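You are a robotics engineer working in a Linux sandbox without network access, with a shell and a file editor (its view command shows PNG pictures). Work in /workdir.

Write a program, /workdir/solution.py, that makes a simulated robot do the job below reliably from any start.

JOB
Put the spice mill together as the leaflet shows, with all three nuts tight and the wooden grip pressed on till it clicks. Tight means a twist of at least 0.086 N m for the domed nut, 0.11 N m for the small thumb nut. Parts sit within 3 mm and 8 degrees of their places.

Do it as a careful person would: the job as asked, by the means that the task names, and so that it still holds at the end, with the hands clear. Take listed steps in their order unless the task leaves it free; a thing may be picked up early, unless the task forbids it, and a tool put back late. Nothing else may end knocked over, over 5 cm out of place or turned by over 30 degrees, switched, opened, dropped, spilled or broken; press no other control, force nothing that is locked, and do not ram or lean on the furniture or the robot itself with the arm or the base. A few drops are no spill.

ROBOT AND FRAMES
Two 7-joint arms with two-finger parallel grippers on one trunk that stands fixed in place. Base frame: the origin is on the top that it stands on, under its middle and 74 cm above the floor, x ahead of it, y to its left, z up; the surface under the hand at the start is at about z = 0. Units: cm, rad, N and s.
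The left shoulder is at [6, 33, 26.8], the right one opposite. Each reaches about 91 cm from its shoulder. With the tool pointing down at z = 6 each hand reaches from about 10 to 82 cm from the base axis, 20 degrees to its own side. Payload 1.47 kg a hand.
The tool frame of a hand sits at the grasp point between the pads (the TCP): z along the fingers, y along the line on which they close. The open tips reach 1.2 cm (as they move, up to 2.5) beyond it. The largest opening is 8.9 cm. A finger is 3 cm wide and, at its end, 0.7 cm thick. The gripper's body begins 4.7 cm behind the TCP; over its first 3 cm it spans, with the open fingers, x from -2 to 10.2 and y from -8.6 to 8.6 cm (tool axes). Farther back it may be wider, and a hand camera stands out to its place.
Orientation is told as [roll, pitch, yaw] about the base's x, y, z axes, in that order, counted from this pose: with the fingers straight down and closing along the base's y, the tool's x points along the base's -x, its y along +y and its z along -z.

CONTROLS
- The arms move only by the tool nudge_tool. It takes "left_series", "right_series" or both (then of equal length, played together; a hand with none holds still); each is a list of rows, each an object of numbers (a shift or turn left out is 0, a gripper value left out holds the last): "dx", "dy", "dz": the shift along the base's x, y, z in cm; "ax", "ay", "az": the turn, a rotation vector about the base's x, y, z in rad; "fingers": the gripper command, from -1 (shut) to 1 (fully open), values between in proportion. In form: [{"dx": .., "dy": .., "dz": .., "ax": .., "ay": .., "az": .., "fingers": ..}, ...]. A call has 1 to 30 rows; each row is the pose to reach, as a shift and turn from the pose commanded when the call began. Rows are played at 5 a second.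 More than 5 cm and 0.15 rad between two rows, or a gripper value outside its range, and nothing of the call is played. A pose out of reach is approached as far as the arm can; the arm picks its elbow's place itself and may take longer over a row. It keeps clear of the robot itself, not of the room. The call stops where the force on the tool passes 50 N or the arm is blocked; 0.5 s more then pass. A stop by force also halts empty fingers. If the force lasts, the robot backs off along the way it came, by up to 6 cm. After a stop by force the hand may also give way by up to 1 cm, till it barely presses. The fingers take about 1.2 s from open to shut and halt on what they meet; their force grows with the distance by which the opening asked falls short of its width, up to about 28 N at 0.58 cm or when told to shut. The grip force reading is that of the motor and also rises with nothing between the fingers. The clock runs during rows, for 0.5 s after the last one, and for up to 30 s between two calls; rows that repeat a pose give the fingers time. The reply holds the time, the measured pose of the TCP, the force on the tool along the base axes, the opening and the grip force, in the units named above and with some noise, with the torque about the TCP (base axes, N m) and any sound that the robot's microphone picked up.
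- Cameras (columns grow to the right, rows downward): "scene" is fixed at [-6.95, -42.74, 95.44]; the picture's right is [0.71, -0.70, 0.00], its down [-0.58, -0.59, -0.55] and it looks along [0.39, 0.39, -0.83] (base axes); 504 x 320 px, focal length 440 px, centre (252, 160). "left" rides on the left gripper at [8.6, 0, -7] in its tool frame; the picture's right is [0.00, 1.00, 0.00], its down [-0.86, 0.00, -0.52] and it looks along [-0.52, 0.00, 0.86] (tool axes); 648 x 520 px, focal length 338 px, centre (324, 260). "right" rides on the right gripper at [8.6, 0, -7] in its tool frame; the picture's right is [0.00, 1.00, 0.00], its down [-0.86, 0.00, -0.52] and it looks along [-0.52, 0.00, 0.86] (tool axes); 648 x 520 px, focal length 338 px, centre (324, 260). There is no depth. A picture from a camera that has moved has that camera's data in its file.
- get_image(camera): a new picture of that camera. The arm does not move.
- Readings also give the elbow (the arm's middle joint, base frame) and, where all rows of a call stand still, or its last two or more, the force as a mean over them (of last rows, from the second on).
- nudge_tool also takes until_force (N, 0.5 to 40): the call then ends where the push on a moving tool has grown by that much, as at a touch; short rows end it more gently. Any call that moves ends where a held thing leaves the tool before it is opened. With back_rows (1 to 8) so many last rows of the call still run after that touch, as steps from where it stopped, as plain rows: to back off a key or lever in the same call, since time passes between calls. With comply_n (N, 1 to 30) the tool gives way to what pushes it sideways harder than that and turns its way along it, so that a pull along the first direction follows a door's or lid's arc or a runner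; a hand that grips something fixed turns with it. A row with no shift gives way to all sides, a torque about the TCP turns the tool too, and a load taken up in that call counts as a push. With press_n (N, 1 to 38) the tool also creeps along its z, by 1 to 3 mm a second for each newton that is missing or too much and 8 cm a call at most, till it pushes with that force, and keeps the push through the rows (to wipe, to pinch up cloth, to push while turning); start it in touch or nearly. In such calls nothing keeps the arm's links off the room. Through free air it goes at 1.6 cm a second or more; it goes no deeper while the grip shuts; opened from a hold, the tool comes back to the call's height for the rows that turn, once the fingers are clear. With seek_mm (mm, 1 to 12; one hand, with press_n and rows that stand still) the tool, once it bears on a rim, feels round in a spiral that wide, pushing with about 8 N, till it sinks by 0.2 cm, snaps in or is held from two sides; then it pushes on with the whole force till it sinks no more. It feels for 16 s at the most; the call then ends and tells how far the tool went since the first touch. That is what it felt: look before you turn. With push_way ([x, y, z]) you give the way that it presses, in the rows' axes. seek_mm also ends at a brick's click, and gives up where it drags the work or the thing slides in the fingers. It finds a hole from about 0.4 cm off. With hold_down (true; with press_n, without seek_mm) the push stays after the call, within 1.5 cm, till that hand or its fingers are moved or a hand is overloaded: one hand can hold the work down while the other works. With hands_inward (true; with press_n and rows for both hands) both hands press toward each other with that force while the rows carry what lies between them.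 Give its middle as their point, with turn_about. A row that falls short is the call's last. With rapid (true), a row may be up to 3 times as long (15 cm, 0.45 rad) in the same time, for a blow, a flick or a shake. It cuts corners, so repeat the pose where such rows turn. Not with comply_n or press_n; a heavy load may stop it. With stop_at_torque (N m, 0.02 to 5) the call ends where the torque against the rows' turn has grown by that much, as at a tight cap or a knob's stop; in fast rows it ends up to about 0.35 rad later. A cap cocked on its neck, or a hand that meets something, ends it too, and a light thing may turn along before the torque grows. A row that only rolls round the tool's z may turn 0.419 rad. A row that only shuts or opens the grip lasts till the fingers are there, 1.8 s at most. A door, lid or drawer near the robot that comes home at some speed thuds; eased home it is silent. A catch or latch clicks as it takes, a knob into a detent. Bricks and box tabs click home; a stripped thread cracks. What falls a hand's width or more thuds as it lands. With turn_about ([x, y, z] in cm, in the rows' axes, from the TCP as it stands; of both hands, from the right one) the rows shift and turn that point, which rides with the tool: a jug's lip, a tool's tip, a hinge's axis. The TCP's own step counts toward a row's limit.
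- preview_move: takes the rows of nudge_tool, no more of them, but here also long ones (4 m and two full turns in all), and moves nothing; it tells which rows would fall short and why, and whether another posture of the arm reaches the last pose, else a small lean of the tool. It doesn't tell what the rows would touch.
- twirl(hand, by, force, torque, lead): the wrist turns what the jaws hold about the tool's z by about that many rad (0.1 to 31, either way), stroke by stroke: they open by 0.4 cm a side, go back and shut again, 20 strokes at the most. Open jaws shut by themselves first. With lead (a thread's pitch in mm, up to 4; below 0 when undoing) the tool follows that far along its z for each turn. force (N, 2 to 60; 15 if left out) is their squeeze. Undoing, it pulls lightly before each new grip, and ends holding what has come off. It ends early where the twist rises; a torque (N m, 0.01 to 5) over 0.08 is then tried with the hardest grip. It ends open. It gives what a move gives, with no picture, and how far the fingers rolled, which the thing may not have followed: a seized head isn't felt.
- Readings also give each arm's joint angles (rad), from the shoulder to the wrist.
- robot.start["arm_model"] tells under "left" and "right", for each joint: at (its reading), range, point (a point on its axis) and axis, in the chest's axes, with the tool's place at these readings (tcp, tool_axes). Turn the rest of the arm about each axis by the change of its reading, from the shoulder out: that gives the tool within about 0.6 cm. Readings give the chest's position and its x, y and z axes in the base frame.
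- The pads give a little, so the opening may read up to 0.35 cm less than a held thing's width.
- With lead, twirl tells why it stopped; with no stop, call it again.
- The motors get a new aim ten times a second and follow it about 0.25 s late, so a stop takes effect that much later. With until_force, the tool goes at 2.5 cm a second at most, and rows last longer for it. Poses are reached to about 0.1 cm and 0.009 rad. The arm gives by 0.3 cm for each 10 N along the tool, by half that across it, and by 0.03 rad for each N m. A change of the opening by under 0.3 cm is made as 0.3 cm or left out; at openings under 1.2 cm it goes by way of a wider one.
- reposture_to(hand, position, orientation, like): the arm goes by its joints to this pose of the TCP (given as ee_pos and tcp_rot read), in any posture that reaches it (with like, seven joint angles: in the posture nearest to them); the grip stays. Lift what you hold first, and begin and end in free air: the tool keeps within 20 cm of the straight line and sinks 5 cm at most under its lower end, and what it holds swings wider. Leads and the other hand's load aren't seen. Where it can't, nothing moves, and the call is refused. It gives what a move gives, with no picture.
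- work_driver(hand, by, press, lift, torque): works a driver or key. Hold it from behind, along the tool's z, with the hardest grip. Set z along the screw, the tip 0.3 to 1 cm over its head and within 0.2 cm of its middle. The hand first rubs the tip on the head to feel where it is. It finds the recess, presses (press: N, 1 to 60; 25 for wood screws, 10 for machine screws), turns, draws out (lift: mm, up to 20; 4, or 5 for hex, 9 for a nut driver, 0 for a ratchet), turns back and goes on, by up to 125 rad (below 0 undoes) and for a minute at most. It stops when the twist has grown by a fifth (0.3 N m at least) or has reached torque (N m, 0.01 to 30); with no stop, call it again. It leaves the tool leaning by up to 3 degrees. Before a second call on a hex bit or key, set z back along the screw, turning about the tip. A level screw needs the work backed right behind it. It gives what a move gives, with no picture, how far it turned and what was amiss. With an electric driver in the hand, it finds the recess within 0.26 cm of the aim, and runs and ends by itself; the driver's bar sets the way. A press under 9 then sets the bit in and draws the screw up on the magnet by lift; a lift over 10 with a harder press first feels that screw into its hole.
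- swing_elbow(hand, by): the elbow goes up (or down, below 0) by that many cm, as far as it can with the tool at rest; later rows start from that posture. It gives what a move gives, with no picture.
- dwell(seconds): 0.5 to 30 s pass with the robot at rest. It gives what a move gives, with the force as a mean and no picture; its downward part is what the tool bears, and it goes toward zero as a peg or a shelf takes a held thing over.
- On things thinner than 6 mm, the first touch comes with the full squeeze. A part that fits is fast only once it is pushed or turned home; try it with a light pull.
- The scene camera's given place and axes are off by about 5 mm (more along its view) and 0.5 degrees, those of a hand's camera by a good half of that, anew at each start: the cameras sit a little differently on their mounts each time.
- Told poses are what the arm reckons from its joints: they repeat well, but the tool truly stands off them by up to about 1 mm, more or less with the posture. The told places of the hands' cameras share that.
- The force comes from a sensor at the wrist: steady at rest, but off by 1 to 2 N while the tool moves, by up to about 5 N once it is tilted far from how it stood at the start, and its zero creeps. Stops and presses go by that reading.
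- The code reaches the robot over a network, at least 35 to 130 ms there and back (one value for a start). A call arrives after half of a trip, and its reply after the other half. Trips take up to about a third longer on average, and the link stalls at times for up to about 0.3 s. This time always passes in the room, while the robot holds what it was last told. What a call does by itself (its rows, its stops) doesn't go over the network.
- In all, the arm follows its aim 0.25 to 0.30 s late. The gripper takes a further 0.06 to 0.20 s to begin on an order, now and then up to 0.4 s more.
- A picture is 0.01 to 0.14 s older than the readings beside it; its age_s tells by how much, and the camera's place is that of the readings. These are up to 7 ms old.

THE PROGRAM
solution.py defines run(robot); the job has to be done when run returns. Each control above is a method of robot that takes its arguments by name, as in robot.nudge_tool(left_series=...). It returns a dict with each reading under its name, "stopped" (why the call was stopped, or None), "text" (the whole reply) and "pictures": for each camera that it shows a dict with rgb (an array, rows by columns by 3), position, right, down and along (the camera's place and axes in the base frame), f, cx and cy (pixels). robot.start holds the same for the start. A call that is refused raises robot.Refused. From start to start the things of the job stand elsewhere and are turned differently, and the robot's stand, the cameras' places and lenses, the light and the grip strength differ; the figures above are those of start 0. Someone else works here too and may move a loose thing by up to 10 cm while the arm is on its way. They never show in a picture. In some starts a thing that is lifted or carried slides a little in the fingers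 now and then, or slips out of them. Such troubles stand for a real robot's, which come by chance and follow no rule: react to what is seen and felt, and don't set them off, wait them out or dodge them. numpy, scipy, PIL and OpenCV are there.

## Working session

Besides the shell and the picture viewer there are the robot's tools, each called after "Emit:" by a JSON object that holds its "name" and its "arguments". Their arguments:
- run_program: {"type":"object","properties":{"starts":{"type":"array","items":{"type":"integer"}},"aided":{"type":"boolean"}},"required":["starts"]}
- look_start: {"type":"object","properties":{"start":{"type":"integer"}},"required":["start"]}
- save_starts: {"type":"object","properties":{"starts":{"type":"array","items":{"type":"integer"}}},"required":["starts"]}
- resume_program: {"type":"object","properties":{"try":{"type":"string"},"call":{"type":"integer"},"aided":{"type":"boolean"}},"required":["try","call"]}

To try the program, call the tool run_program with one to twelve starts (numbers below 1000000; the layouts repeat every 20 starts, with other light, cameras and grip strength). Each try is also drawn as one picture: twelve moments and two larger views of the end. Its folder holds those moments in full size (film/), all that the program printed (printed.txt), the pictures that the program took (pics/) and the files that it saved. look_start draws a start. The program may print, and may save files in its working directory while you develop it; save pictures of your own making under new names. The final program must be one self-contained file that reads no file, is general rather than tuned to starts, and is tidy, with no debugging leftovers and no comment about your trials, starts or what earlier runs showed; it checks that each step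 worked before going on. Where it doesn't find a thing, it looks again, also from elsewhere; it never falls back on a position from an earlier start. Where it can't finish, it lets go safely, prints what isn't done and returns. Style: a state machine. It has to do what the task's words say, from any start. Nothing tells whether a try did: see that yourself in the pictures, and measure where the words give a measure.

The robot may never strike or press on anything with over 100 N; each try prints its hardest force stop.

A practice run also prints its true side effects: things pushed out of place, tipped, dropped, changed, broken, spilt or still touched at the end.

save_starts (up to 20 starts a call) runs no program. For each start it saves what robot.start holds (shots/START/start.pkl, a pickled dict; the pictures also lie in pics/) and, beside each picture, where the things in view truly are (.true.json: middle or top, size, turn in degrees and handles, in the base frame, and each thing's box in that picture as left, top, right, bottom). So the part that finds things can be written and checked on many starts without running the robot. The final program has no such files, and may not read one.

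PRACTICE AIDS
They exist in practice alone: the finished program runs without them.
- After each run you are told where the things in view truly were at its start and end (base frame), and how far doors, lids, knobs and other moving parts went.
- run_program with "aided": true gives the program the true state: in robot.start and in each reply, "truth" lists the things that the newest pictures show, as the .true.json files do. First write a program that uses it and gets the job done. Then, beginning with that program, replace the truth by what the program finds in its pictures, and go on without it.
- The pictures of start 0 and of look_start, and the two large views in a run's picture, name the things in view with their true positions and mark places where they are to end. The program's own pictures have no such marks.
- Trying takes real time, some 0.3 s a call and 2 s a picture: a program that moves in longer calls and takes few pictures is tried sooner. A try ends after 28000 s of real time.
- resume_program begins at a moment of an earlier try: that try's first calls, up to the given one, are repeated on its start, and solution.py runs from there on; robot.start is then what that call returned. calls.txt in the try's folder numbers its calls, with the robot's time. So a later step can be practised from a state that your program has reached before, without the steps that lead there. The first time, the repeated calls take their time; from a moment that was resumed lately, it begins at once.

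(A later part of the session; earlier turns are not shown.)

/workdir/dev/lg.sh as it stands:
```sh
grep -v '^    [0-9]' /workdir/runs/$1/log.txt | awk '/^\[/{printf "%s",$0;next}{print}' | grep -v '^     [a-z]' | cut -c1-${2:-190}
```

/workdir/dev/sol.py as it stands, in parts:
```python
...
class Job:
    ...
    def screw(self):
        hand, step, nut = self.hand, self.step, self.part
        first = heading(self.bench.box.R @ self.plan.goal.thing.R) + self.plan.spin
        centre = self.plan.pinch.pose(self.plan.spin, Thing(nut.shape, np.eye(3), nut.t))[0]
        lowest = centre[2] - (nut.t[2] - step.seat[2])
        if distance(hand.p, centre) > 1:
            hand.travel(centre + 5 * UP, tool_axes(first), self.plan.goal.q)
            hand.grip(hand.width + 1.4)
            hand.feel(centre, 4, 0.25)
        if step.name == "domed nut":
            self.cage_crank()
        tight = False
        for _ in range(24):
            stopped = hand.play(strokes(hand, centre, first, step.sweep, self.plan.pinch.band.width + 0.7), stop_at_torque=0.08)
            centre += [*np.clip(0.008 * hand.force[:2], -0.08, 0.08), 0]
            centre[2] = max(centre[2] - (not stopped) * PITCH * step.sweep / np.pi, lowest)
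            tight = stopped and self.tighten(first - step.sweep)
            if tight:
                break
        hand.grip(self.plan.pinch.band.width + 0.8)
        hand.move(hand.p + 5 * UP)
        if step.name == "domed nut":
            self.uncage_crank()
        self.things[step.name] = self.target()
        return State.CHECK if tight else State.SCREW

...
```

```bash
cd /workdir; bash dev/lg.sh 027_start0 200 | grep -v "NEXT_PART\|RECOVER"
```

```text
[262 506s] FIND left thumb nut  => CHOOSE cpu 1.3 left thumb nut at [ 22.56 -25.84   1.8 ] tilt 0 yaw -138 | err [ 0.06 -0.04 -0.  ] tilt 0 yaw 0
[269 516s] CHOOSE left thumb nut  => GRASP cpu 8.8 right seat False cost 0.8 x 0.0 lean -0.59 aside 0 depth 0.6 open 3.9 drop 0.00
[269 516s] GRASP left thumb nut  => SET_DOWN cpu 0.1 left thumb nut at [ 22.53 -25.84   5.3 ] tilt 0 yaw -138 | err [ 0.03 -0.04  3.5 ] tilt 0 yaw 0
[276 539s] SET_DOWN left thumb nut  => FIND cpu 0.0 left thumb nut at [21.  0.  1.] tilt 0 yaw 150 | err [-1.5 25.8 -0.8] tilt 0 yaw 0
[282 554s] FIND left thumb nut  => CHOOSE cpu 0.7 left thumb nut at [2.101e+01 1.000e-02 1.000e+00] tilt 0 yaw 49 | err [ 0.01 -0.09 -0.  ] tilt 0 yaw -71
[289 564s] CHOOSE left thumb nut  => GRASP cpu 0.3 right seat True cost 0.4 x 0.0 lean 0.00 aside 0 depth 0.6 open 3.9 drop 0.00
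[289 564s] GRASP left thumb nut  => FIND cpu 0.1 left thumb nut at [2.101e+01 1.000e-02 1.000e+00] tilt 0 yaw 49 | err [-4.39  4.91 -0.  ] tilt 68 yaw -56
[292 567s] FIND left thumb nut  => CHOOSE cpu 1.8 left thumb nut at [25.46 -5.01  0.99] tilt 68 yaw 143 | err [ 0.06 -0.11 -0.01] tilt 68 yaw -56
[301 580s] CHOOSE left thumb nut  => GRASP cpu 1.7 right seat False cost 1.5 x 0.0 lean -0.79 aside 0.4 depth 0.4 open 3.9 drop 0.00
[301 580s] GRASP left thumb nut  => SET_DOWN cpu 0.1 left thumb nut at [25.48 -5.01  4.55] tilt 67 yaw 143 | err [ 0.08 -0.11  3.55] tilt 68 yaw -56
[311 605s] SET_DOWN left thumb nut  => FIND cpu 0.0 left thumb nut at [23. -7.  1.] tilt 0 yaw -90 | err [-2.4 -2.1  0. ] tilt 68 yaw -56
[318 624s] FIND left thumb nut  => CHOOSE cpu 0.8 left thumb nut at [22.96 -7.09  1.  ] tilt 0 yaw 48 | err [ 0.06 -0.09  0.  ] tilt 0 yaw 44
[323 629s] CHOOSE left thumb nut  => GRASP cpu 0.7 right seat True cost 1.2 x 0.0 lean 0.00 aside 0 depth 0.6 open 3.9 drop 0.00
[323 629s] GRASP left thumb nut  => CARRY cpu 0.1 left thumb nut at [22.99 -7.05  4.56] tilt 0 yaw 48 | err [ 0.09 -0.05  3.56] tilt 0 yaw 44
[330 645s] CARRY left thumb nut  => LINE_UP cpu 0.4 left thumb nut at [38.22 10.33 21.22] tilt 0 yaw -104 | err [0.02 0.03 0.12] tilt 0 yaw 252
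[336 657s] LINE_UP left thumb nut  => INSERT cpu 0.3 left thumb nut at [38.26 10.42 11.18] tilt 1 yaw -104 | err [0.06 0.02 0.18] tilt 0 yaw 252
[341 666s] INSERT left thumb nut  => START_THREAD cpu 0.0 left thumb nut at [38.27 10.48 10.05] tilt 1 yaw -104 | err [ 0.07  0.08 -0.95] tilt 0 yaw 252
[342 669s] START_THREAD left thumb nut  => SCREW cpu 0.0 left thumb nut at [37.99 10.52  9.95] tilt 1 yaw 139 | err [-0.21  0.12 -1.05] tilt 0 yaw 252
[343 673s] SCREW left thumb nut  => CHECK cpu 0.3 left thumb nut at [38.28 10.4   9.5 ] tilt 0 yaw -104 | err [ 0.08 -0.   -1.5 ] tilt 0 yaw 252
[407 850s] FIND right thumb nut  => CHOOSE cpu 1.3 right thumb nut at [ 26.16 -29.98   1.8 ] tilt 0 yaw -122 | err [-0.04 -0.08 -0.  ] tilt 0 yaw 164
[414 861s] CHOOSE right thumb nut  => GRASP cpu 8.4 right seat False cost 0.7 x 0.0 lean -0.39 aside 0 depth 0.6 open 3.9 drop 0.00
[414 861s] GRASP right thumb nut  => SET_DOWN cpu 0.1 right thumb nut at [ 26.13 -29.96   5.29] tilt 0 yaw -122 | err [-0.07 -0.06  3.49] tilt 0 yaw 164
[421 883s] SET_DOWN right thumb nut  => FIND cpu 0.1 right thumb nut at [21.  0.  1.] tilt 0 yaw -180 | err [-16.8 -10.7  -8.5] tilt 0 yaw 223
[427 899s] FIND right thumb nut  => CHOOSE cpu 0.8 right thumb nut at [21.05 -0.04  1.  ] tilt 0 yaw 157 | err [ 0.05 -0.14 -0.  ] tilt 0 yaw 106
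[434 909s] CHOOSE right thumb nut  => GRASP cpu 0.0 left seat True cost 0.1 x 0.0 lean 0.00 aside 0 depth 0.6 open 3.9 drop 0.00
[434 909s] GRASP right thumb nut  => CARRY cpu 0.1 right thumb nut at [21.02 -0.05  4.54] tilt 0 yaw 157 | err [ 0.02 -0.15  3.54] tilt 0 yaw 106
[445 932s] CARRY right thumb nut  => LINE_UP cpu 0.6 right thumb nut at [38.48 -2.82 21.04] tilt 0 yaw 151 | err [-0.02  0.08 -0.06] tilt 0 yaw 102
[450 939s] LINE_UP right thumb nut  => INSERT cpu 0.4 right thumb nut at [38.5  -3.04 11.02] tilt 0 yaw 151 | err [ 0.   -0.14 -0.08] tilt 1 yaw 102
[458 950s] INSERT right thumb nut  => START_THREAD cpu 0.0 right thumb nut at [38.49 -3.01 10.04] tilt 0 yaw 151 | err [-0.01 -0.11 -1.06] tilt 1 yaw 102
[459 952s] START_THREAD right thumb nut  => SCREW cpu 0.0 right thumb nut at [38.43 -2.92  9.97] tilt 0 yaw 34 | err [-0.07 -0.02 -1.13] tilt 1 yaw 102
[460 956s] SCREW right thumb nut  => CHECK cpu 0.1 right thumb nut at [38.48 -3.01  9.51] tilt 0 yaw 151 | err [-0.02 -0.11 -1.59] tilt 1 yaw 102
[480 1036s] FIND cover  => CHOOSE cpu 2.0 cover at [ 33.35 -34.53   1.93] tilt 11 yaw -89 | err [-0.05 -0.03  0.03] tilt 11 yaw 95
[490 1050s] CHOOSE cover  => GRASP cpu 1.6 right seat True cost 0.4 x 0.0 lean -0.20 aside 0 depth 0.4 open 4.1 drop 0.00
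[490 1050s] GRASP cover  => CARRY cpu 0.1 cover at [ 33.33 -34.58   5.43] tilt 11 yaw -89 | err [-0.07 -0.08  3.53] tilt 11 yaw 95
[497 1066s] CARRY cover  => LINE_UP cpu 0.9 cover at [38.23  3.67 23.24] tilt 0 yaw -29 | err [ 0.13 -0.03  0.14] tilt 0 yaw 155
[504 1077s] LINE_UP cover  => INSERT cpu 0.2 cover at [38.2   3.69 20.14] tilt 0 yaw -29 | err [ 0.2  -0.01  0.14] tilt 1 yaw 155
[509 1084s] INSERT cover  => RELEASE cpu 0.0 cover at [38.17  3.59 13.84] tilt 0 yaw -29 | err [ 0.17 -0.11 -6.16] tilt 1 yaw 155
[511 1094s] RELEASE cover  => CHECK cpu 0.0 cover at [38.17  3.59 13.84] tilt 0 yaw -29 | err [ 0.17 -0.11 -6.16] tilt 1 yaw 155
[519 1104s] FIND collar  => CHOOSE cpu 0.8 collar at [ 27.61 -20.5    1.3 ] tilt 0 yaw -121 | err [ 0.01 -0.1  -0.  ] tilt 0 yaw 261
[526 1114s] CHOOSE collar  => GRASP cpu 1.2 right seat True cost 0.8 x 0.0 lean -0.20 aside 0 depth 0.15 open 4.3 drop 0.00
[526 1114s] GRASP collar  => CARRY cpu 0.1 collar at [ 27.6  -20.54   4.77] tilt 0 yaw -120 | err [-0.   -0.14  3.47] tilt 0 yaw 261
[533 1129s] CARRY collar  => LINE_UP cpu 0.7 collar at [38.25  3.79 22.49] tilt 0 yaw -89 | err [0.15 0.09 0.19] tilt 0 yaw -68
[540 1138s] LINE_UP collar  => INSERT cpu 0.4 collar at [38.12  3.57 19.34] tilt 0 yaw -88 | err [ 0.12 -0.13  0.14] tilt 0 yaw -68
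[548 1145s] INSERT collar  => RELEASE cpu 0.0 collar at [38.15  3.63 15.59] tilt 0 yaw -88 | err [ 0.15 -0.07 -3.61] tilt 0 yaw -68
[549 1151s] RELEASE collar  => CHECK cpu 0.0 collar at [38.15  3.63 15.59] tilt 0 yaw -88 | err [ 0.15 -0.07 -3.61] tilt 0 yaw -68
[557 1162s] FIND crank  => CHOOSE cpu 1.6 crank at [ 44.98 -28.42   2.  ] tilt 0 yaw -2 | err [-0.02 -0.12 -0.  ] tilt 0 yaw 88
[564 1173s] CHOOSE crank  => GRASP cpu 0.2 right seat True cost 0.1 x 0.0 lean 0.00 aside 0 depth 0.4 open 4.0 drop 0.00
[564 1173s] GRASP crank  => CARRY cpu 0.1 crank at [ 44.93 -28.38   5.49] tilt 0 yaw -2 | err [-0.07 -0.08  3.49] tilt 0 yaw 88
[571 1190s] CARRY crank  => TROUBLE refused: it found no way there; nothing moved cpu 0.4 crank at [38.16 -0.55 23.  ] tilt 0 yaw -90 | err [-6.84 27.75 21.  ] tilt 0 yaw 88
[578 1200s] CARRY crank  => LINE_UP cpu 0.9 crank at [38.09 -0.64 23.16] tilt 0 yaw -90 | err [-0.01 -0.14  0.16] tilt 0 yaw 0
[584 1209s] LINE_UP crank  => INSERT cpu 0.6 crank at [39.61 -0.32 20.07] tilt 0 yaw -68 | err [ 0.31 -0.02  0.27] tilt 0 yaw 18
[592 1216s] INSERT crank  => RELEASE cpu 0.0 crank at [39.68 -0.29 17.44] tilt 1 yaw -68 | err [ 0.38  0.01 -2.36] tilt 0 yaw 18
[597 1228s] RELEASE crank  => CHECK cpu 0.0 crank at [38.2 -0.6 17.4] tilt 0 yaw -88 | err [-1.1 -0.3 -2.4] tilt 0 yaw 18
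[605 1240s] FIND washer  => CHOOSE cpu 0.5 washer at [ 22.5  -15.12   1.95] tilt 0 yaw -58 | err [ 0.   -0.12 -0.05] tilt 0 yaw 0
[611 1248s] CHOOSE washer  => GRASP cpu 2.4 right seat True cost 1.4 x 0.0 lean -0.39 aside 0 depth 0.25 open 3.0 drop 0.10
[611 1248s] GRASP washer  => CARRY cpu 0.1 washer at [ 22.51 -15.09   5.46] tilt 0 yaw -58 | err [ 0.01 -0.09  3.46] tilt 0 yaw 0
[618 1263s] CARRY washer  => TROUBLE refused: it found no way there; nothing moved cpu 0.2 washer at [38.03  3.57 22.03] tilt 0 yaw 76 | err [15.53 18.57 20.03] tilt 0 yaw 0
[625 1273s] CARRY washer  => LINE_UP cpu 0.4 washer at [38.05  3.59 21.94] tilt 0 yaw 76 | err [ 0.15 -0.01  0.04] tilt 1 yaw 135
[631 1280s] LINE_UP washer  => INSERT cpu 0.2 washer at [38.02  3.71 18.96] tilt 0 yaw 77 | err [ 0.02 -0.09 -0.04] tilt 0 yaw 135
[636 1285s] INSERT washer  => RELEASE cpu 0.0 washer at [38.12  3.68 17.3 ] tilt 0 yaw 77 | err [ 0.12 -0.12 -1.7 ] tilt 0 yaw 135
[638 1290s] RELEASE washer  => CHECK cpu 0.0 washer at [38.12  3.68 17.3 ] tilt 0 yaw 77 | err [ 0.12 -0.12 -1.7 ] tilt 0 yaw 135
[645 1300s] FIND domed nut  => CHOOSE cpu 1.6 domed nut at [ 47.44 -16.21   1.59] tilt 31 yaw -4 | err [ 0.04 -0.01 -0.01] tilt 32 yaw 10
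[657 1318s] CHOOSE domed nut  => GRASP cpu 1.0 right seat False cost 1.0 x 0.0 lean 0.39 aside -0.4 depth 0.15 open 4.3 drop 0.05
[657 1318s] GRASP domed nut  => SET_DOWN cpu 0.1 domed nut at [ 47.39 -16.28   5.15] tilt 31 yaw -4 | err [-0.01 -0.08  3.55] tilt 32 yaw 10
[666 1338s] SET_DOWN domed nut  => FIND cpu 0.1 domed nut at [19.   0.   1.1] tilt 0 yaw -180 | err [-28.4  16.2  -0.5] tilt 32 yaw 10
[672 1357s] FIND domed nut  => CHOOSE cpu 1.6 domed nut at [19.06  0.02  1.1 ] tilt 0 yaw 144 | err [ 0.06 -0.08  0.  ] tilt 0 yaw 196
[679 1367s] CHOOSE domed nut  => GRASP cpu 0.0 left seat True cost 0.1 x 0.0 lean 0.00 aside 0 depth 0.4 open 4.3 drop 0.00
[679 1367s] GRASP domed nut  => CARRY cpu 0.2 domed nut at [19.05 -0.05  4.64] tilt 0 yaw 144 | err [ 0.05 -0.15  3.54] tilt 0 yaw 196
[691 1393s] CARRY domed nut  => LINE_UP cpu 0.9 domed nut at [38.14  3.55 23.  ] tilt 0 yaw 135 | err [ 0.04 -0.15  0.1 ] tilt 1 yaw 186
[698 1404s] LINE_UP domed nut  => INSERT cpu 0.5 domed nut at [38.11  3.52 19.9 ] tilt 0 yaw 134 | err [ 0.01 -0.18  0.1 ] tilt 5 yaw 186
[706 1412s] INSERT domed nut  => START_THREAD cpu 0.0 domed nut at [38.17  3.46 19.29] tilt 0 yaw 134 | err [ 0.07 -0.24 -0.51] tilt 5 yaw 186
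[707 1414s] START_THREAD domed nut  => LINE_UP cpu 0.0 domed nut at [37.78  3.7  19.84] tilt 0 yaw 17 | err [-0.32 -0.    0.04] tilt 5 yaw 186
[709 1419s] LINE_UP domed nut  => INSERT cpu 0.3 domed nut at [38.18  3.37 19.91] tilt 0 yaw 134 | err [ 0.08 -0.43  0.11] tilt 3 yaw 181
[714 1426s] INSERT domed nut  => START_THREAD cpu 0.0 domed nut at [38.3   3.39 19.13] tilt 0 yaw 134 | err [ 0.2  -0.41 -0.67] tilt 3 yaw 181
[715 1428s] START_THREAD domed nut  => SCREW cpu 0.0 domed nut at [38.23  3.47 19.1 ] tilt 0 yaw 17 | err [ 0.13 -0.33 -0.7 ] tilt 3 yaw 181
[716 1433s] SCREW domed nut  => SCREW cpu 0.4 domed nut at [38.23  3.42 18.41] tilt 0 yaw 134 | err [ 0.13 -0.38 -1.39] tilt 3 yaw 181
[749 1604s] SCREW domed nut  => CHECK cpu 0.1 domed nut at [38.23  3.42 18.41] tilt 0 yaw 134 | err [ 0.13 -0.38 -1.39] tilt 3 yaw 181
[772 1652s] FIND grip  => CHOOSE cpu 1.6 grip at [ 44.3  -35.54   1.29] tilt 88 yaw 169 | err [ 0.1  -0.04 -0.01] tilt 88 yaw -8
[781 1665s] CHOOSE grip  => GRASP cpu 0.9 left seat True cost 3.9 x 0.0 lean -0.59 aside -1 depth 0.05 open 4.3 drop 0.00
[781 1665s] GRASP grip  => CARRY cpu 0.2 grip at [ 44.29 -35.48   4.69] tilt 88 yaw 171 | err [0.09 0.02 3.39] tilt 88 yaw -8
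[791 1690s] CARRY grip  => LINE_UP cpu 0.6 grip at [38.26 -5.2  23.99] tilt 3 yaw 61 | err [-0.04 -0.1   0.09] tilt 4 yaw -72
[797 1700s] LINE_UP grip  => INSERT cpu 0.5 grip at [38.08 -4.73 20.93] tilt 1 yaw 61 | err [-0.02  0.07  0.13] tilt 1 yaw -72
[805 1707s] INSERT grip  => LINE_UP cpu 0.1 grip at [38.15 -4.75 20.95] tilt 1 yaw 61 | err [0.05 0.05 0.15] tilt 1 yaw -72
[815 1726s] LINE_UP grip  => INSERT cpu 0.3 grip at [38.1  -4.81 20.98] tilt 2 yaw 61 | err [ 0.   -0.11  0.18] tilt 2 yaw -72
[820 1730s] INSERT grip  => LINE_UP cpu 0.1 grip at [38.14 -4.75 20.94] tilt 2 yaw 61 | err [ 0.04 -0.05  0.14] tilt 2 yaw -72
[830 1749s] LINE_UP grip  => INSERT cpu 0.2 grip at [38.21 -4.9  21.01] tilt 2 yaw 61 | err [ 0.21 -0.2   0.11] tilt 8 yaw -72
[835 1752s] INSERT grip  => LINE_UP cpu 0.1 grip at [38.25 -4.8  20.93] tilt 2 yaw 61 | err [ 0.25 -0.1   0.03] tilt 8 yaw -72
[845 1772s] LINE_UP grip  => INSERT cpu 0.2 grip at [38.2  -4.97 21.02] tilt 2 yaw 61 | err [-0.1  -0.17  0.02] tilt 12 yaw -73
[850 1775s] INSERT grip  => LINE_UP cpu 0.1 grip at [38.23 -4.93 20.96] tilt 2 yaw 61 | err [-0.07 -0.13 -0.04] tilt 12 yaw -73
[860 1795s] LINE_UP grip  => INSERT cpu 0.7 grip at [38.28 -4.76 20.73] tilt 0 yaw 63 | err [-0.02 -0.16  0.03] tilt 1 yaw -71
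[871 1802s] INSERT grip  => LINE_UP cpu 0.1 grip at [38.21 -4.76 20.69] tilt 1 yaw 62 | err [-0.09 -0.16 -0.01] tilt 1 yaw -71
[881 1820s] LINE_UP grip  => INSERT cpu 0.3 grip at [38.15 -4.83 20.69] tilt 1 yaw 62 | err [-0.15 -0.23 -0.01] tilt 2 yaw -71
[886 1824s] INSERT grip  => LINE_UP cpu 0.1 grip at [38.11 -4.73 20.65] tilt 0 yaw 62 | err [-0.19 -0.13 -0.05] tilt 2 yaw -71
[896 1843s] LINE_UP grip  => INSERT cpu 0.2 grip at [38.13 -4.75 20.8 ] tilt 1 yaw 62 | err [-0.17 -0.15  0.1 ] tilt 3 yaw -72
[901 1846s] INSERT grip  => LINE_UP cpu 0.1 grip at [38.16 -4.68 20.77] tilt 1 yaw 62 | err [-0.14 -0.08  0.07] tilt 3 yaw -72
[911 1866s] LINE_UP grip  => INSERT cpu 0.5 grip at [38.15 -4.66 20.77] tilt 1 yaw 62 | err [ 0.05 -0.06 -0.03] tilt 3 yaw -72
[919 1871s] INSERT grip  => LINE_UP cpu 0.1 grip at [38.09 -4.59 20.77] tilt 1 yaw 62 | err [-0.01  0.01 -0.03] tilt 3 yaw -72
[929 1890s] LINE_UP grip  => INSERT cpu 0.3 grip at [38.2  -4.64 20.74] tilt 1 yaw 62 | err [ 0.2  -0.14  0.04] tilt 5 yaw -72
[934 1893s] INSERT grip  => LINE_UP cpu 0.1 grip at [38.2  -4.57 20.7 ] tilt 1 yaw 62 | err [ 0.2  -0.07  0.  ] tilt 5 yaw -72
[944 1912s] LINE_UP grip  => INSERT cpu 0.3 grip at [38.09 -4.72 20.67] tilt 0 yaw 62 | err [-0.01 -0.22 -0.03] tilt 6 yaw -72
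[949 1916s] INSERT grip  => LINE_UP cpu 0.1 grip at [38.13 -4.71 20.72] tilt 0 yaw 62 | err [ 0.03 -0.21  0.02] tilt 6 yaw -72
[959 1934s] LINE_UP grip  => INSERT cpu 0.2 grip at [37.98 -4.72 20.7 ] tilt 1 yaw 62 | err [-0.22 -0.02 -0.  ] tilt 9 yaw -73
[964 1938s] INSERT grip  => LINE_UP cpu 0.1 grip at [37.97 -4.75 20.68] tilt 1 yaw 62 | err [-0.23 -0.05 -0.02] tilt 9 yaw -73
[974 1957s] LINE_UP grip  => INSERT cpu 0.3 grip at [37.88 -4.72 20.74] tilt 1 yaw 60 | err [-0.12 -0.12 -0.06] tilt 11 yaw -73
[979 1961s] INSERT grip  => LINE_UP cpu 0.1 grip at [37.93 -4.75 20.7 ] tilt 0 yaw 60 | err [-0.07 -0.15 -0.1 ] tilt 11 yaw -73
[989 1980s] SET_DOWN grip  => FIND cpu 0.1 grip at [19.    0.    1.75] tilt 0 yaw 135 | err [-19.     4.6  -19.05] tilt 11 yaw -73
```

View /workdir/runs/027_start0/film.png

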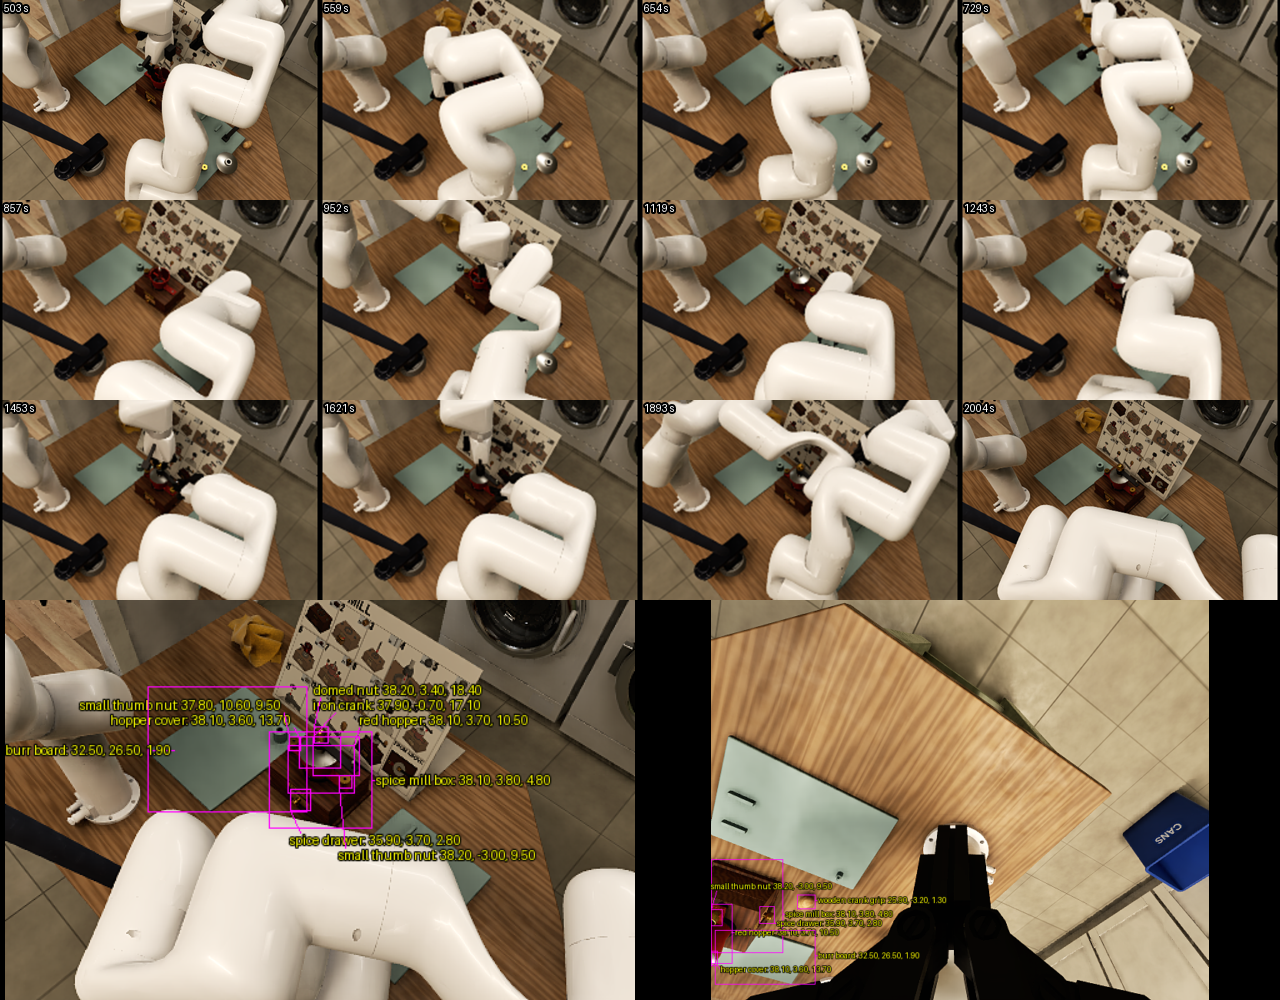

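```bash
cd /workdir; f=runs/027_start0/log.txt; awk '/^\[341 /,/^\[407 /' $f | cut -c1-150 | sed 's/STOP stopped in row/STOP/; s/stop_at_torque/sat/' | awk 'NR<40 || NR>62'; echo ....; awk '/^\[458 /,/^\[480 /' $f | cut -c1-150| sed 's/STOP stopped in row/STOP/; s/stop_at_torque/sat/'
```

```text
[341 666s] INSERT left thumb nut
    342 r 13 until_force=3 p 38.21,10.46,12.46 r -0.01,-0.01,-0.51 w 2.15 F 0.3,-0.1,-0.1 Tz 0.010 STOP 10 (right hand): the force on t
  => START_THREAD cpu 0.0 left thumb nut at [38.27 10.48 10.05] tilt 1 yaw -104 | err [ 0.07  0.08 -0.95] tilt 0 yaw 252
[342 669s] START_THREAD left thumb nut
    343 r 18 press_n=4 p 38.01,10.59,12.36 r -0.01,-0.01,-2.55 w 2.12 F -4.6,-0.7,4.2 Tz 0.030
  => SCREW cpu 0.0 left thumb nut at [37.99 10.52  9.95] tilt 1 yaw 139 | err [-0.21  0.12 -1.05] tilt 0 yaw 252
[343 673s] SCREW left thumb nut
    344 r 28 sat=0.08 p 38.31,10.32,12.13 r -0.00,0.00,-2.21 w 2.87 F -0.6,0.0,0.0 Tz 0.010 STOP 5 (right hand): the torque 
    345 r 28 sat=0.08 p 37.71,10.58,12.33 r 0.00,0.00,-2.54 w 2.15 F -4.2,2.0,0.5 Tz 0.040
    346 r 28 sat=0.08 p 38.45,10.24,12.30 r 0.00,-0.00,-2.21 w 2.84 F 0.8,-0.6,0.4 Tz 0.000 STOP 5 (right hand): the torque 
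    347 r 28 sat=0.08 p 37.57,10.91,12.33 r 0.00,0.00,-1.99 w 2.87 F 0.1,0.0,0.1 Tz 0.020 STOP 15 (right hand): the torque g
    348 r 27 sat=0.08 p 37.69,10.83,12.43 r 0.00,0.01,-2.05 w 2.12 F 0.9,1.4,-0.6 Tz -0.160 STOP 27 (right hand): the torque
    349 r 4  p 37.68,10.84,12.43 r 0.00,0.01,-2.10 w 2.12 F 1.2,0.0,-2.3 Tz 0.020
    350 r 4  p 37.66,10.85,12.43 r 0.00,0.01,-2.17 w 2.12 F 0.6,0.0,-3.0 Tz 0.010
    351 r 4  p 37.65,10.86,12.43 r 0.00,0.01,-2.23 w 2.12 F 0.4,0.2,-2.8 Tz 0.010
    352 r 4  p 37.64,10.87,12.43 r 0.00,0.01,-2.29 w 2.12 F 0.3,0.4,-2.8 Tz 0.020
    353 r 4  p 37.61,10.87,12.43 r 0.00,0.01,-2.34 w 2.12 F 0.0,0.3,-3.1 Tz 0.030
    354 r 4  p 37.60,10.88,12.43 r 0.00,0.01,-2.41 w 2.12 F 0.7,0.2,-2.7 Tz 0.040
    355 r 4  p 37.59,10.90,12.43 r 0.00,0.01,-2.47 w 2.12 F -0.9,1.6,-2.7 Tz 0.030
    356 r 4  p 37.58,10.91,12.43 r 0.00,0.01,-2.53 w 2.12 F -1.2,2.0,-2.9 Tz 0.030
    357 r 28 sat=0.08 p 37.95,10.58,12.50 r -0.00,0.00,-2.25 w 2.87 F -2.1,0.6,0.0 Tz 0.040 STOP 5 (right hand): the torque 
    358 r 28 sat=0.08 p 37.93,10.66,12.40 r 0.00,0.00,-1.07 w 2.20 F 0.4,1.1,1.1 Tz -0.010 STOP 11 (right hand): the torque 
    359 r 4  p 37.91,10.65,12.40 r 0.00,0.00,-1.12 w 2.20 F 0.1,-0.1,0.7 Tz 0.020
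    360 r 4  p 37.88,10.64,12.40 r 0.00,0.00,-1.18 w 2.20 F 0.1,-0.3,0.2 Tz 0.020
    361 r 4  p 37.86,10.64,12.42 r 0.00,0.00,-1.25 w 2.20 F -1.7,-2.8,1.5 Tz 0.050
    362 r 4  p 37.84,10.64,12.42 r -0.00,-0.00,-1.30 w 2.20 F -2.0,-2.7,1.4 Tz 0.040
    363 r 4  p 37.82,10.63,12.42 r 0.00,-0.00,-1.36 w 2.20 F -2.2,-3.0,1.3 Tz 0.050
    364 r 4  p 37.78,10.64,12.42 r 0.00,-0.00,-1.42 w 2.20 F -2.8,-2.3,1.4 Tz 0.040
    365 r 4  p 37.77,10.63,12.42 r -0.00,0.00,-1.48 w 2.20 F -2.4,-2.0,1.3 Tz 0.050
    366 r 4  p 37.75,10.63,12.41 r -0.00,0.00,-1.54 w 2.20 F -2.7,-1.8,1.3 Tz 0.040
    367 r 26 sat=0.08 p 37.64,10.89,12.43 r 0.00,-0.00,-2.54 w 2.20 F -7.2,0.2,3.8 Tz 0.040
    368 r 28 sat=0.08 p 38.33,10.59,12.31 r 0.01,0.00,-0.63 w 2.12 F 4.4,0.3,0.3 Tz 0.010 STOP 9 (right hand): the torque gr
    369 r 4  p 38.29,10.56,12.31 r 0.02,0.00,-0.70 w 2.12 F 4.2,0.2,0.9 Tz -0.020
    370 r 4  p 38.28,10.52,12.31 r 0.01,0.00,-0.75 w 2.12 F 4.1,-0.3,0.5 Tz 0.000
    371 r 4  p 38.25,10.49,12.30 r 0.01,0.00,-0.81 w 2.12 F 3.5,-1.5,2.1 Tz 0.020
    372 r 4  p 38.22,10.47,12.29 r 0.01,0.00,-0.87 w 2.12 F 3.4,-1.1,1.5 Tz -0.020
    373 r 4  p 38.20,10.45,12.29 r 0.01,0.01,-0.94 w 2.12 F 1.7,-3.9,3.2 Tz 0.040
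    374 r 4  p 38.15,10.44,12.31 r 0.01,0.00,-0.99 w 2.12 F 1.5,-3.7,2.7 Tz 0.040
    375 r 4  p 38.12,10.42,12.31 r 0.01,0.01,-1.05 w 2.12 F 1.3,-3.9,3.3 Tz 0.030
    399 r 28 sat=0.08 p 37.82,10.67,11.90 r -0.00,-0.00,-0.50 w 2.15 F 0.4,-0.1,-0.2 Tz -0.060 STOP 10 (right hand): the tor
    400 r 4  p 37.80,10.69,11.90 r -0.00,-0.00,-0.56 w 2.12 F 1.1,-0.3,0.0 Tz 0.190
    401 r 2  p 37.80,10.68,11.90 r -0.00,-0.00,-0.56 w 2.96 F 0.7,-0.5,0.1 Tz 0.020
    402 r 4  p 37.80,10.66,16.91 r -0.00,-0.00,-0.56 w 2.96 F 0.6,-0.1,0.1 Tz 0.010
  => CHECK cpu 0.3 left thumb nut at [38.28 10.4   9.5 ] tilt 0 yaw -104 | err [ 0.08 -0.   -1.5 ] tilt 0 yaw 252
[402 846s] CHECK left thumb nut
    403 l 2  p 44.69,21.22,23.12 r 0.03,-0.62,-2.11 w 0.00 F -1.7,-0.5,0.9 Tz 0.110
    404 l reposture_to  p 42.72,18.12,20.46 r -0.00,-0.63,-2.09 w 0.00 F -1.7,-0.4,0.8 Tz 0.110
    405 pic left
    406 pic right
    407 l reposture_to  p 19.98,55.09,32.03 r 0.00,0.00,-2.15 w 0.00 F -0.7,0.3,0.1 Tz 0.000
  => NEXT_PART cpu 0.3 left thumb nut at [37.93 10.64  9.5 ] tilt 0 yaw -104 | err [ 0.13 -0.06 -0.  ] tilt 0 yaw 223
[407 850s] NEXT_PART left thumb nut
....
[458 950s] INSERT right thumb nut
    459 l 12 until_force=3 p 38.52,-2.95,12.37 r 0.00,-0.02,2.64 w 2.15 F -1.0,-0.1,0.9 Tz -0.010 STOP 9 (left hand): the force on the 
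  => START_THREAD cpu 0.0 right thumb nut at [38.49 -3.01 10.04] tilt 0 yaw 151 | err [-0.01 -0.11 -1.06] tilt 1 yaw 102
[459 952s] START_THREAD right thumb nut
    460 l 18 press_n=4 p 38.48,-2.97,12.30 r 0.01,-0.02,0.59 w 2.12 F -2.2,2.0,2.1 Tz 0.020
  => SCREW cpu 0.0 right thumb nut at [38.43 -2.92  9.97] tilt 0 yaw 34 | err [-0.07 -0.02 -1.13] tilt 1 yaw 102
[460 956s] SCREW right thumb nut
    461 l 28 sat=0.08 p 38.50,-2.95,12.39 r -0.00,-0.00,0.59 w 2.15 F 0.3,2.4,3.2 Tz 0.020
    462 l 28 sat=0.08 p 38.51,-2.92,12.24 r -0.00,-0.00,0.60 w 2.20 F 3.0,0.1,0.5 Tz 0.010
    463 l 28 sat=0.08 p 38.44,-2.93,12.21 r 0.00,0.00,0.59 w 2.12 F 3.0,-1.0,0.5 Tz 0.020
    464 l 28 sat=0.08 p 38.44,-2.93,12.18 r 0.00,0.00,0.59 w 2.15 F 0.8,-2.8,0.6 Tz 0.020
    465 l 28 sat=0.08 p 38.38,-2.98,12.13 r -0.00,0.00,0.59 w 2.12 F -0.9,-3.8,0.8 Tz 0.010
    466 l 28 sat=0.08 p 38.32,-3.01,12.01 r 0.00,0.01,0.61 w 2.15 F -3.5,-2.8,0.5 Tz 0.010
    467 l 28 sat=0.08 p 38.30,-3.03,12.00 r 0.00,0.00,0.59 w 2.15 F -6.6,-2.0,1.6 Tz 0.020
    468 l 28 sat=0.08 p 38.61,-2.87,11.89 r 0.00,-0.00,0.59 w 2.15 F -3.2,-2.6,0.8 Tz 0.020
    469 l 28 sat=0.08 p 38.66,-2.82,11.87 r -0.00,-0.01,0.59 w 2.15 F 3.2,0.5,0.5 Tz 0.030
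    470 l 28 sat=0.08 p 38.24,-3.06,11.85 r 0.00,0.00,0.60 w 2.15 F -0.5,0.1,0.7 Tz 0.070
    471 l 28 sat=0.08 p 38.30,-3.12,11.95 r 0.01,0.00,2.63 w 2.12 F -1.1,-0.5,0.7 Tz -0.050 STOP 24 (left hand): the torque 
    472 l 4  p 38.32,-3.13,11.95 r 0.01,0.00,2.58 w 2.12 F -0.9,-1.0,0.8 Tz 0.110
    473 l 4  p 38.33,-3.15,11.95 r 0.01,0.00,2.53 w 2.15 F -0.2,-0.5,0.7 Tz 0.250
    474 l 2  p 38.33,-3.15,11.94 r 0.01,0.00,2.52 w 2.96 F -0.6,0.1,1.0 Tz 0.000
    475 l 4  p 38.29,-3.15,16.99 r 0.01,0.01,2.52 w 2.96 F -0.9,0.0,0.5 Tz 0.000
  => CHECK cpu 0.1 right thumb nut at [38.48 -3.01  9.51] tilt 0 yaw 151 | err [-0.02 -0.11 -1.59] tilt 1 yaw 102
[475 1029s] CHECK right thumb nut
    476 r 2  p 31.88,-14.40,28.40 r 0.00,-0.43,1.04 w 0.00 F 0.6,-0.7,-0.2 Tz 0.070
    477 r reposture_to  p 36.89,-11.73,20.44 r 0.00,-0.63,1.39 w 0.00 F 0.5,-0.7,-0.5 Tz 0.050
    478 pic left
    479 pic right
    480 r reposture_to  p 19.97,-55.00,31.99 r -0.00,-0.00,2.15 w 0.00 F 0.9,-0.2,0.2 Tz 0.010
  => NEXT_PART cpu 0.6 right thumb nut at [38.15 -3.15  9.51] tilt 0 yaw 150 | err [-0.05 -0.15  0.01] tilt 0 yaw 74
[480 1036s] NEXT_PART right thumb nut
```

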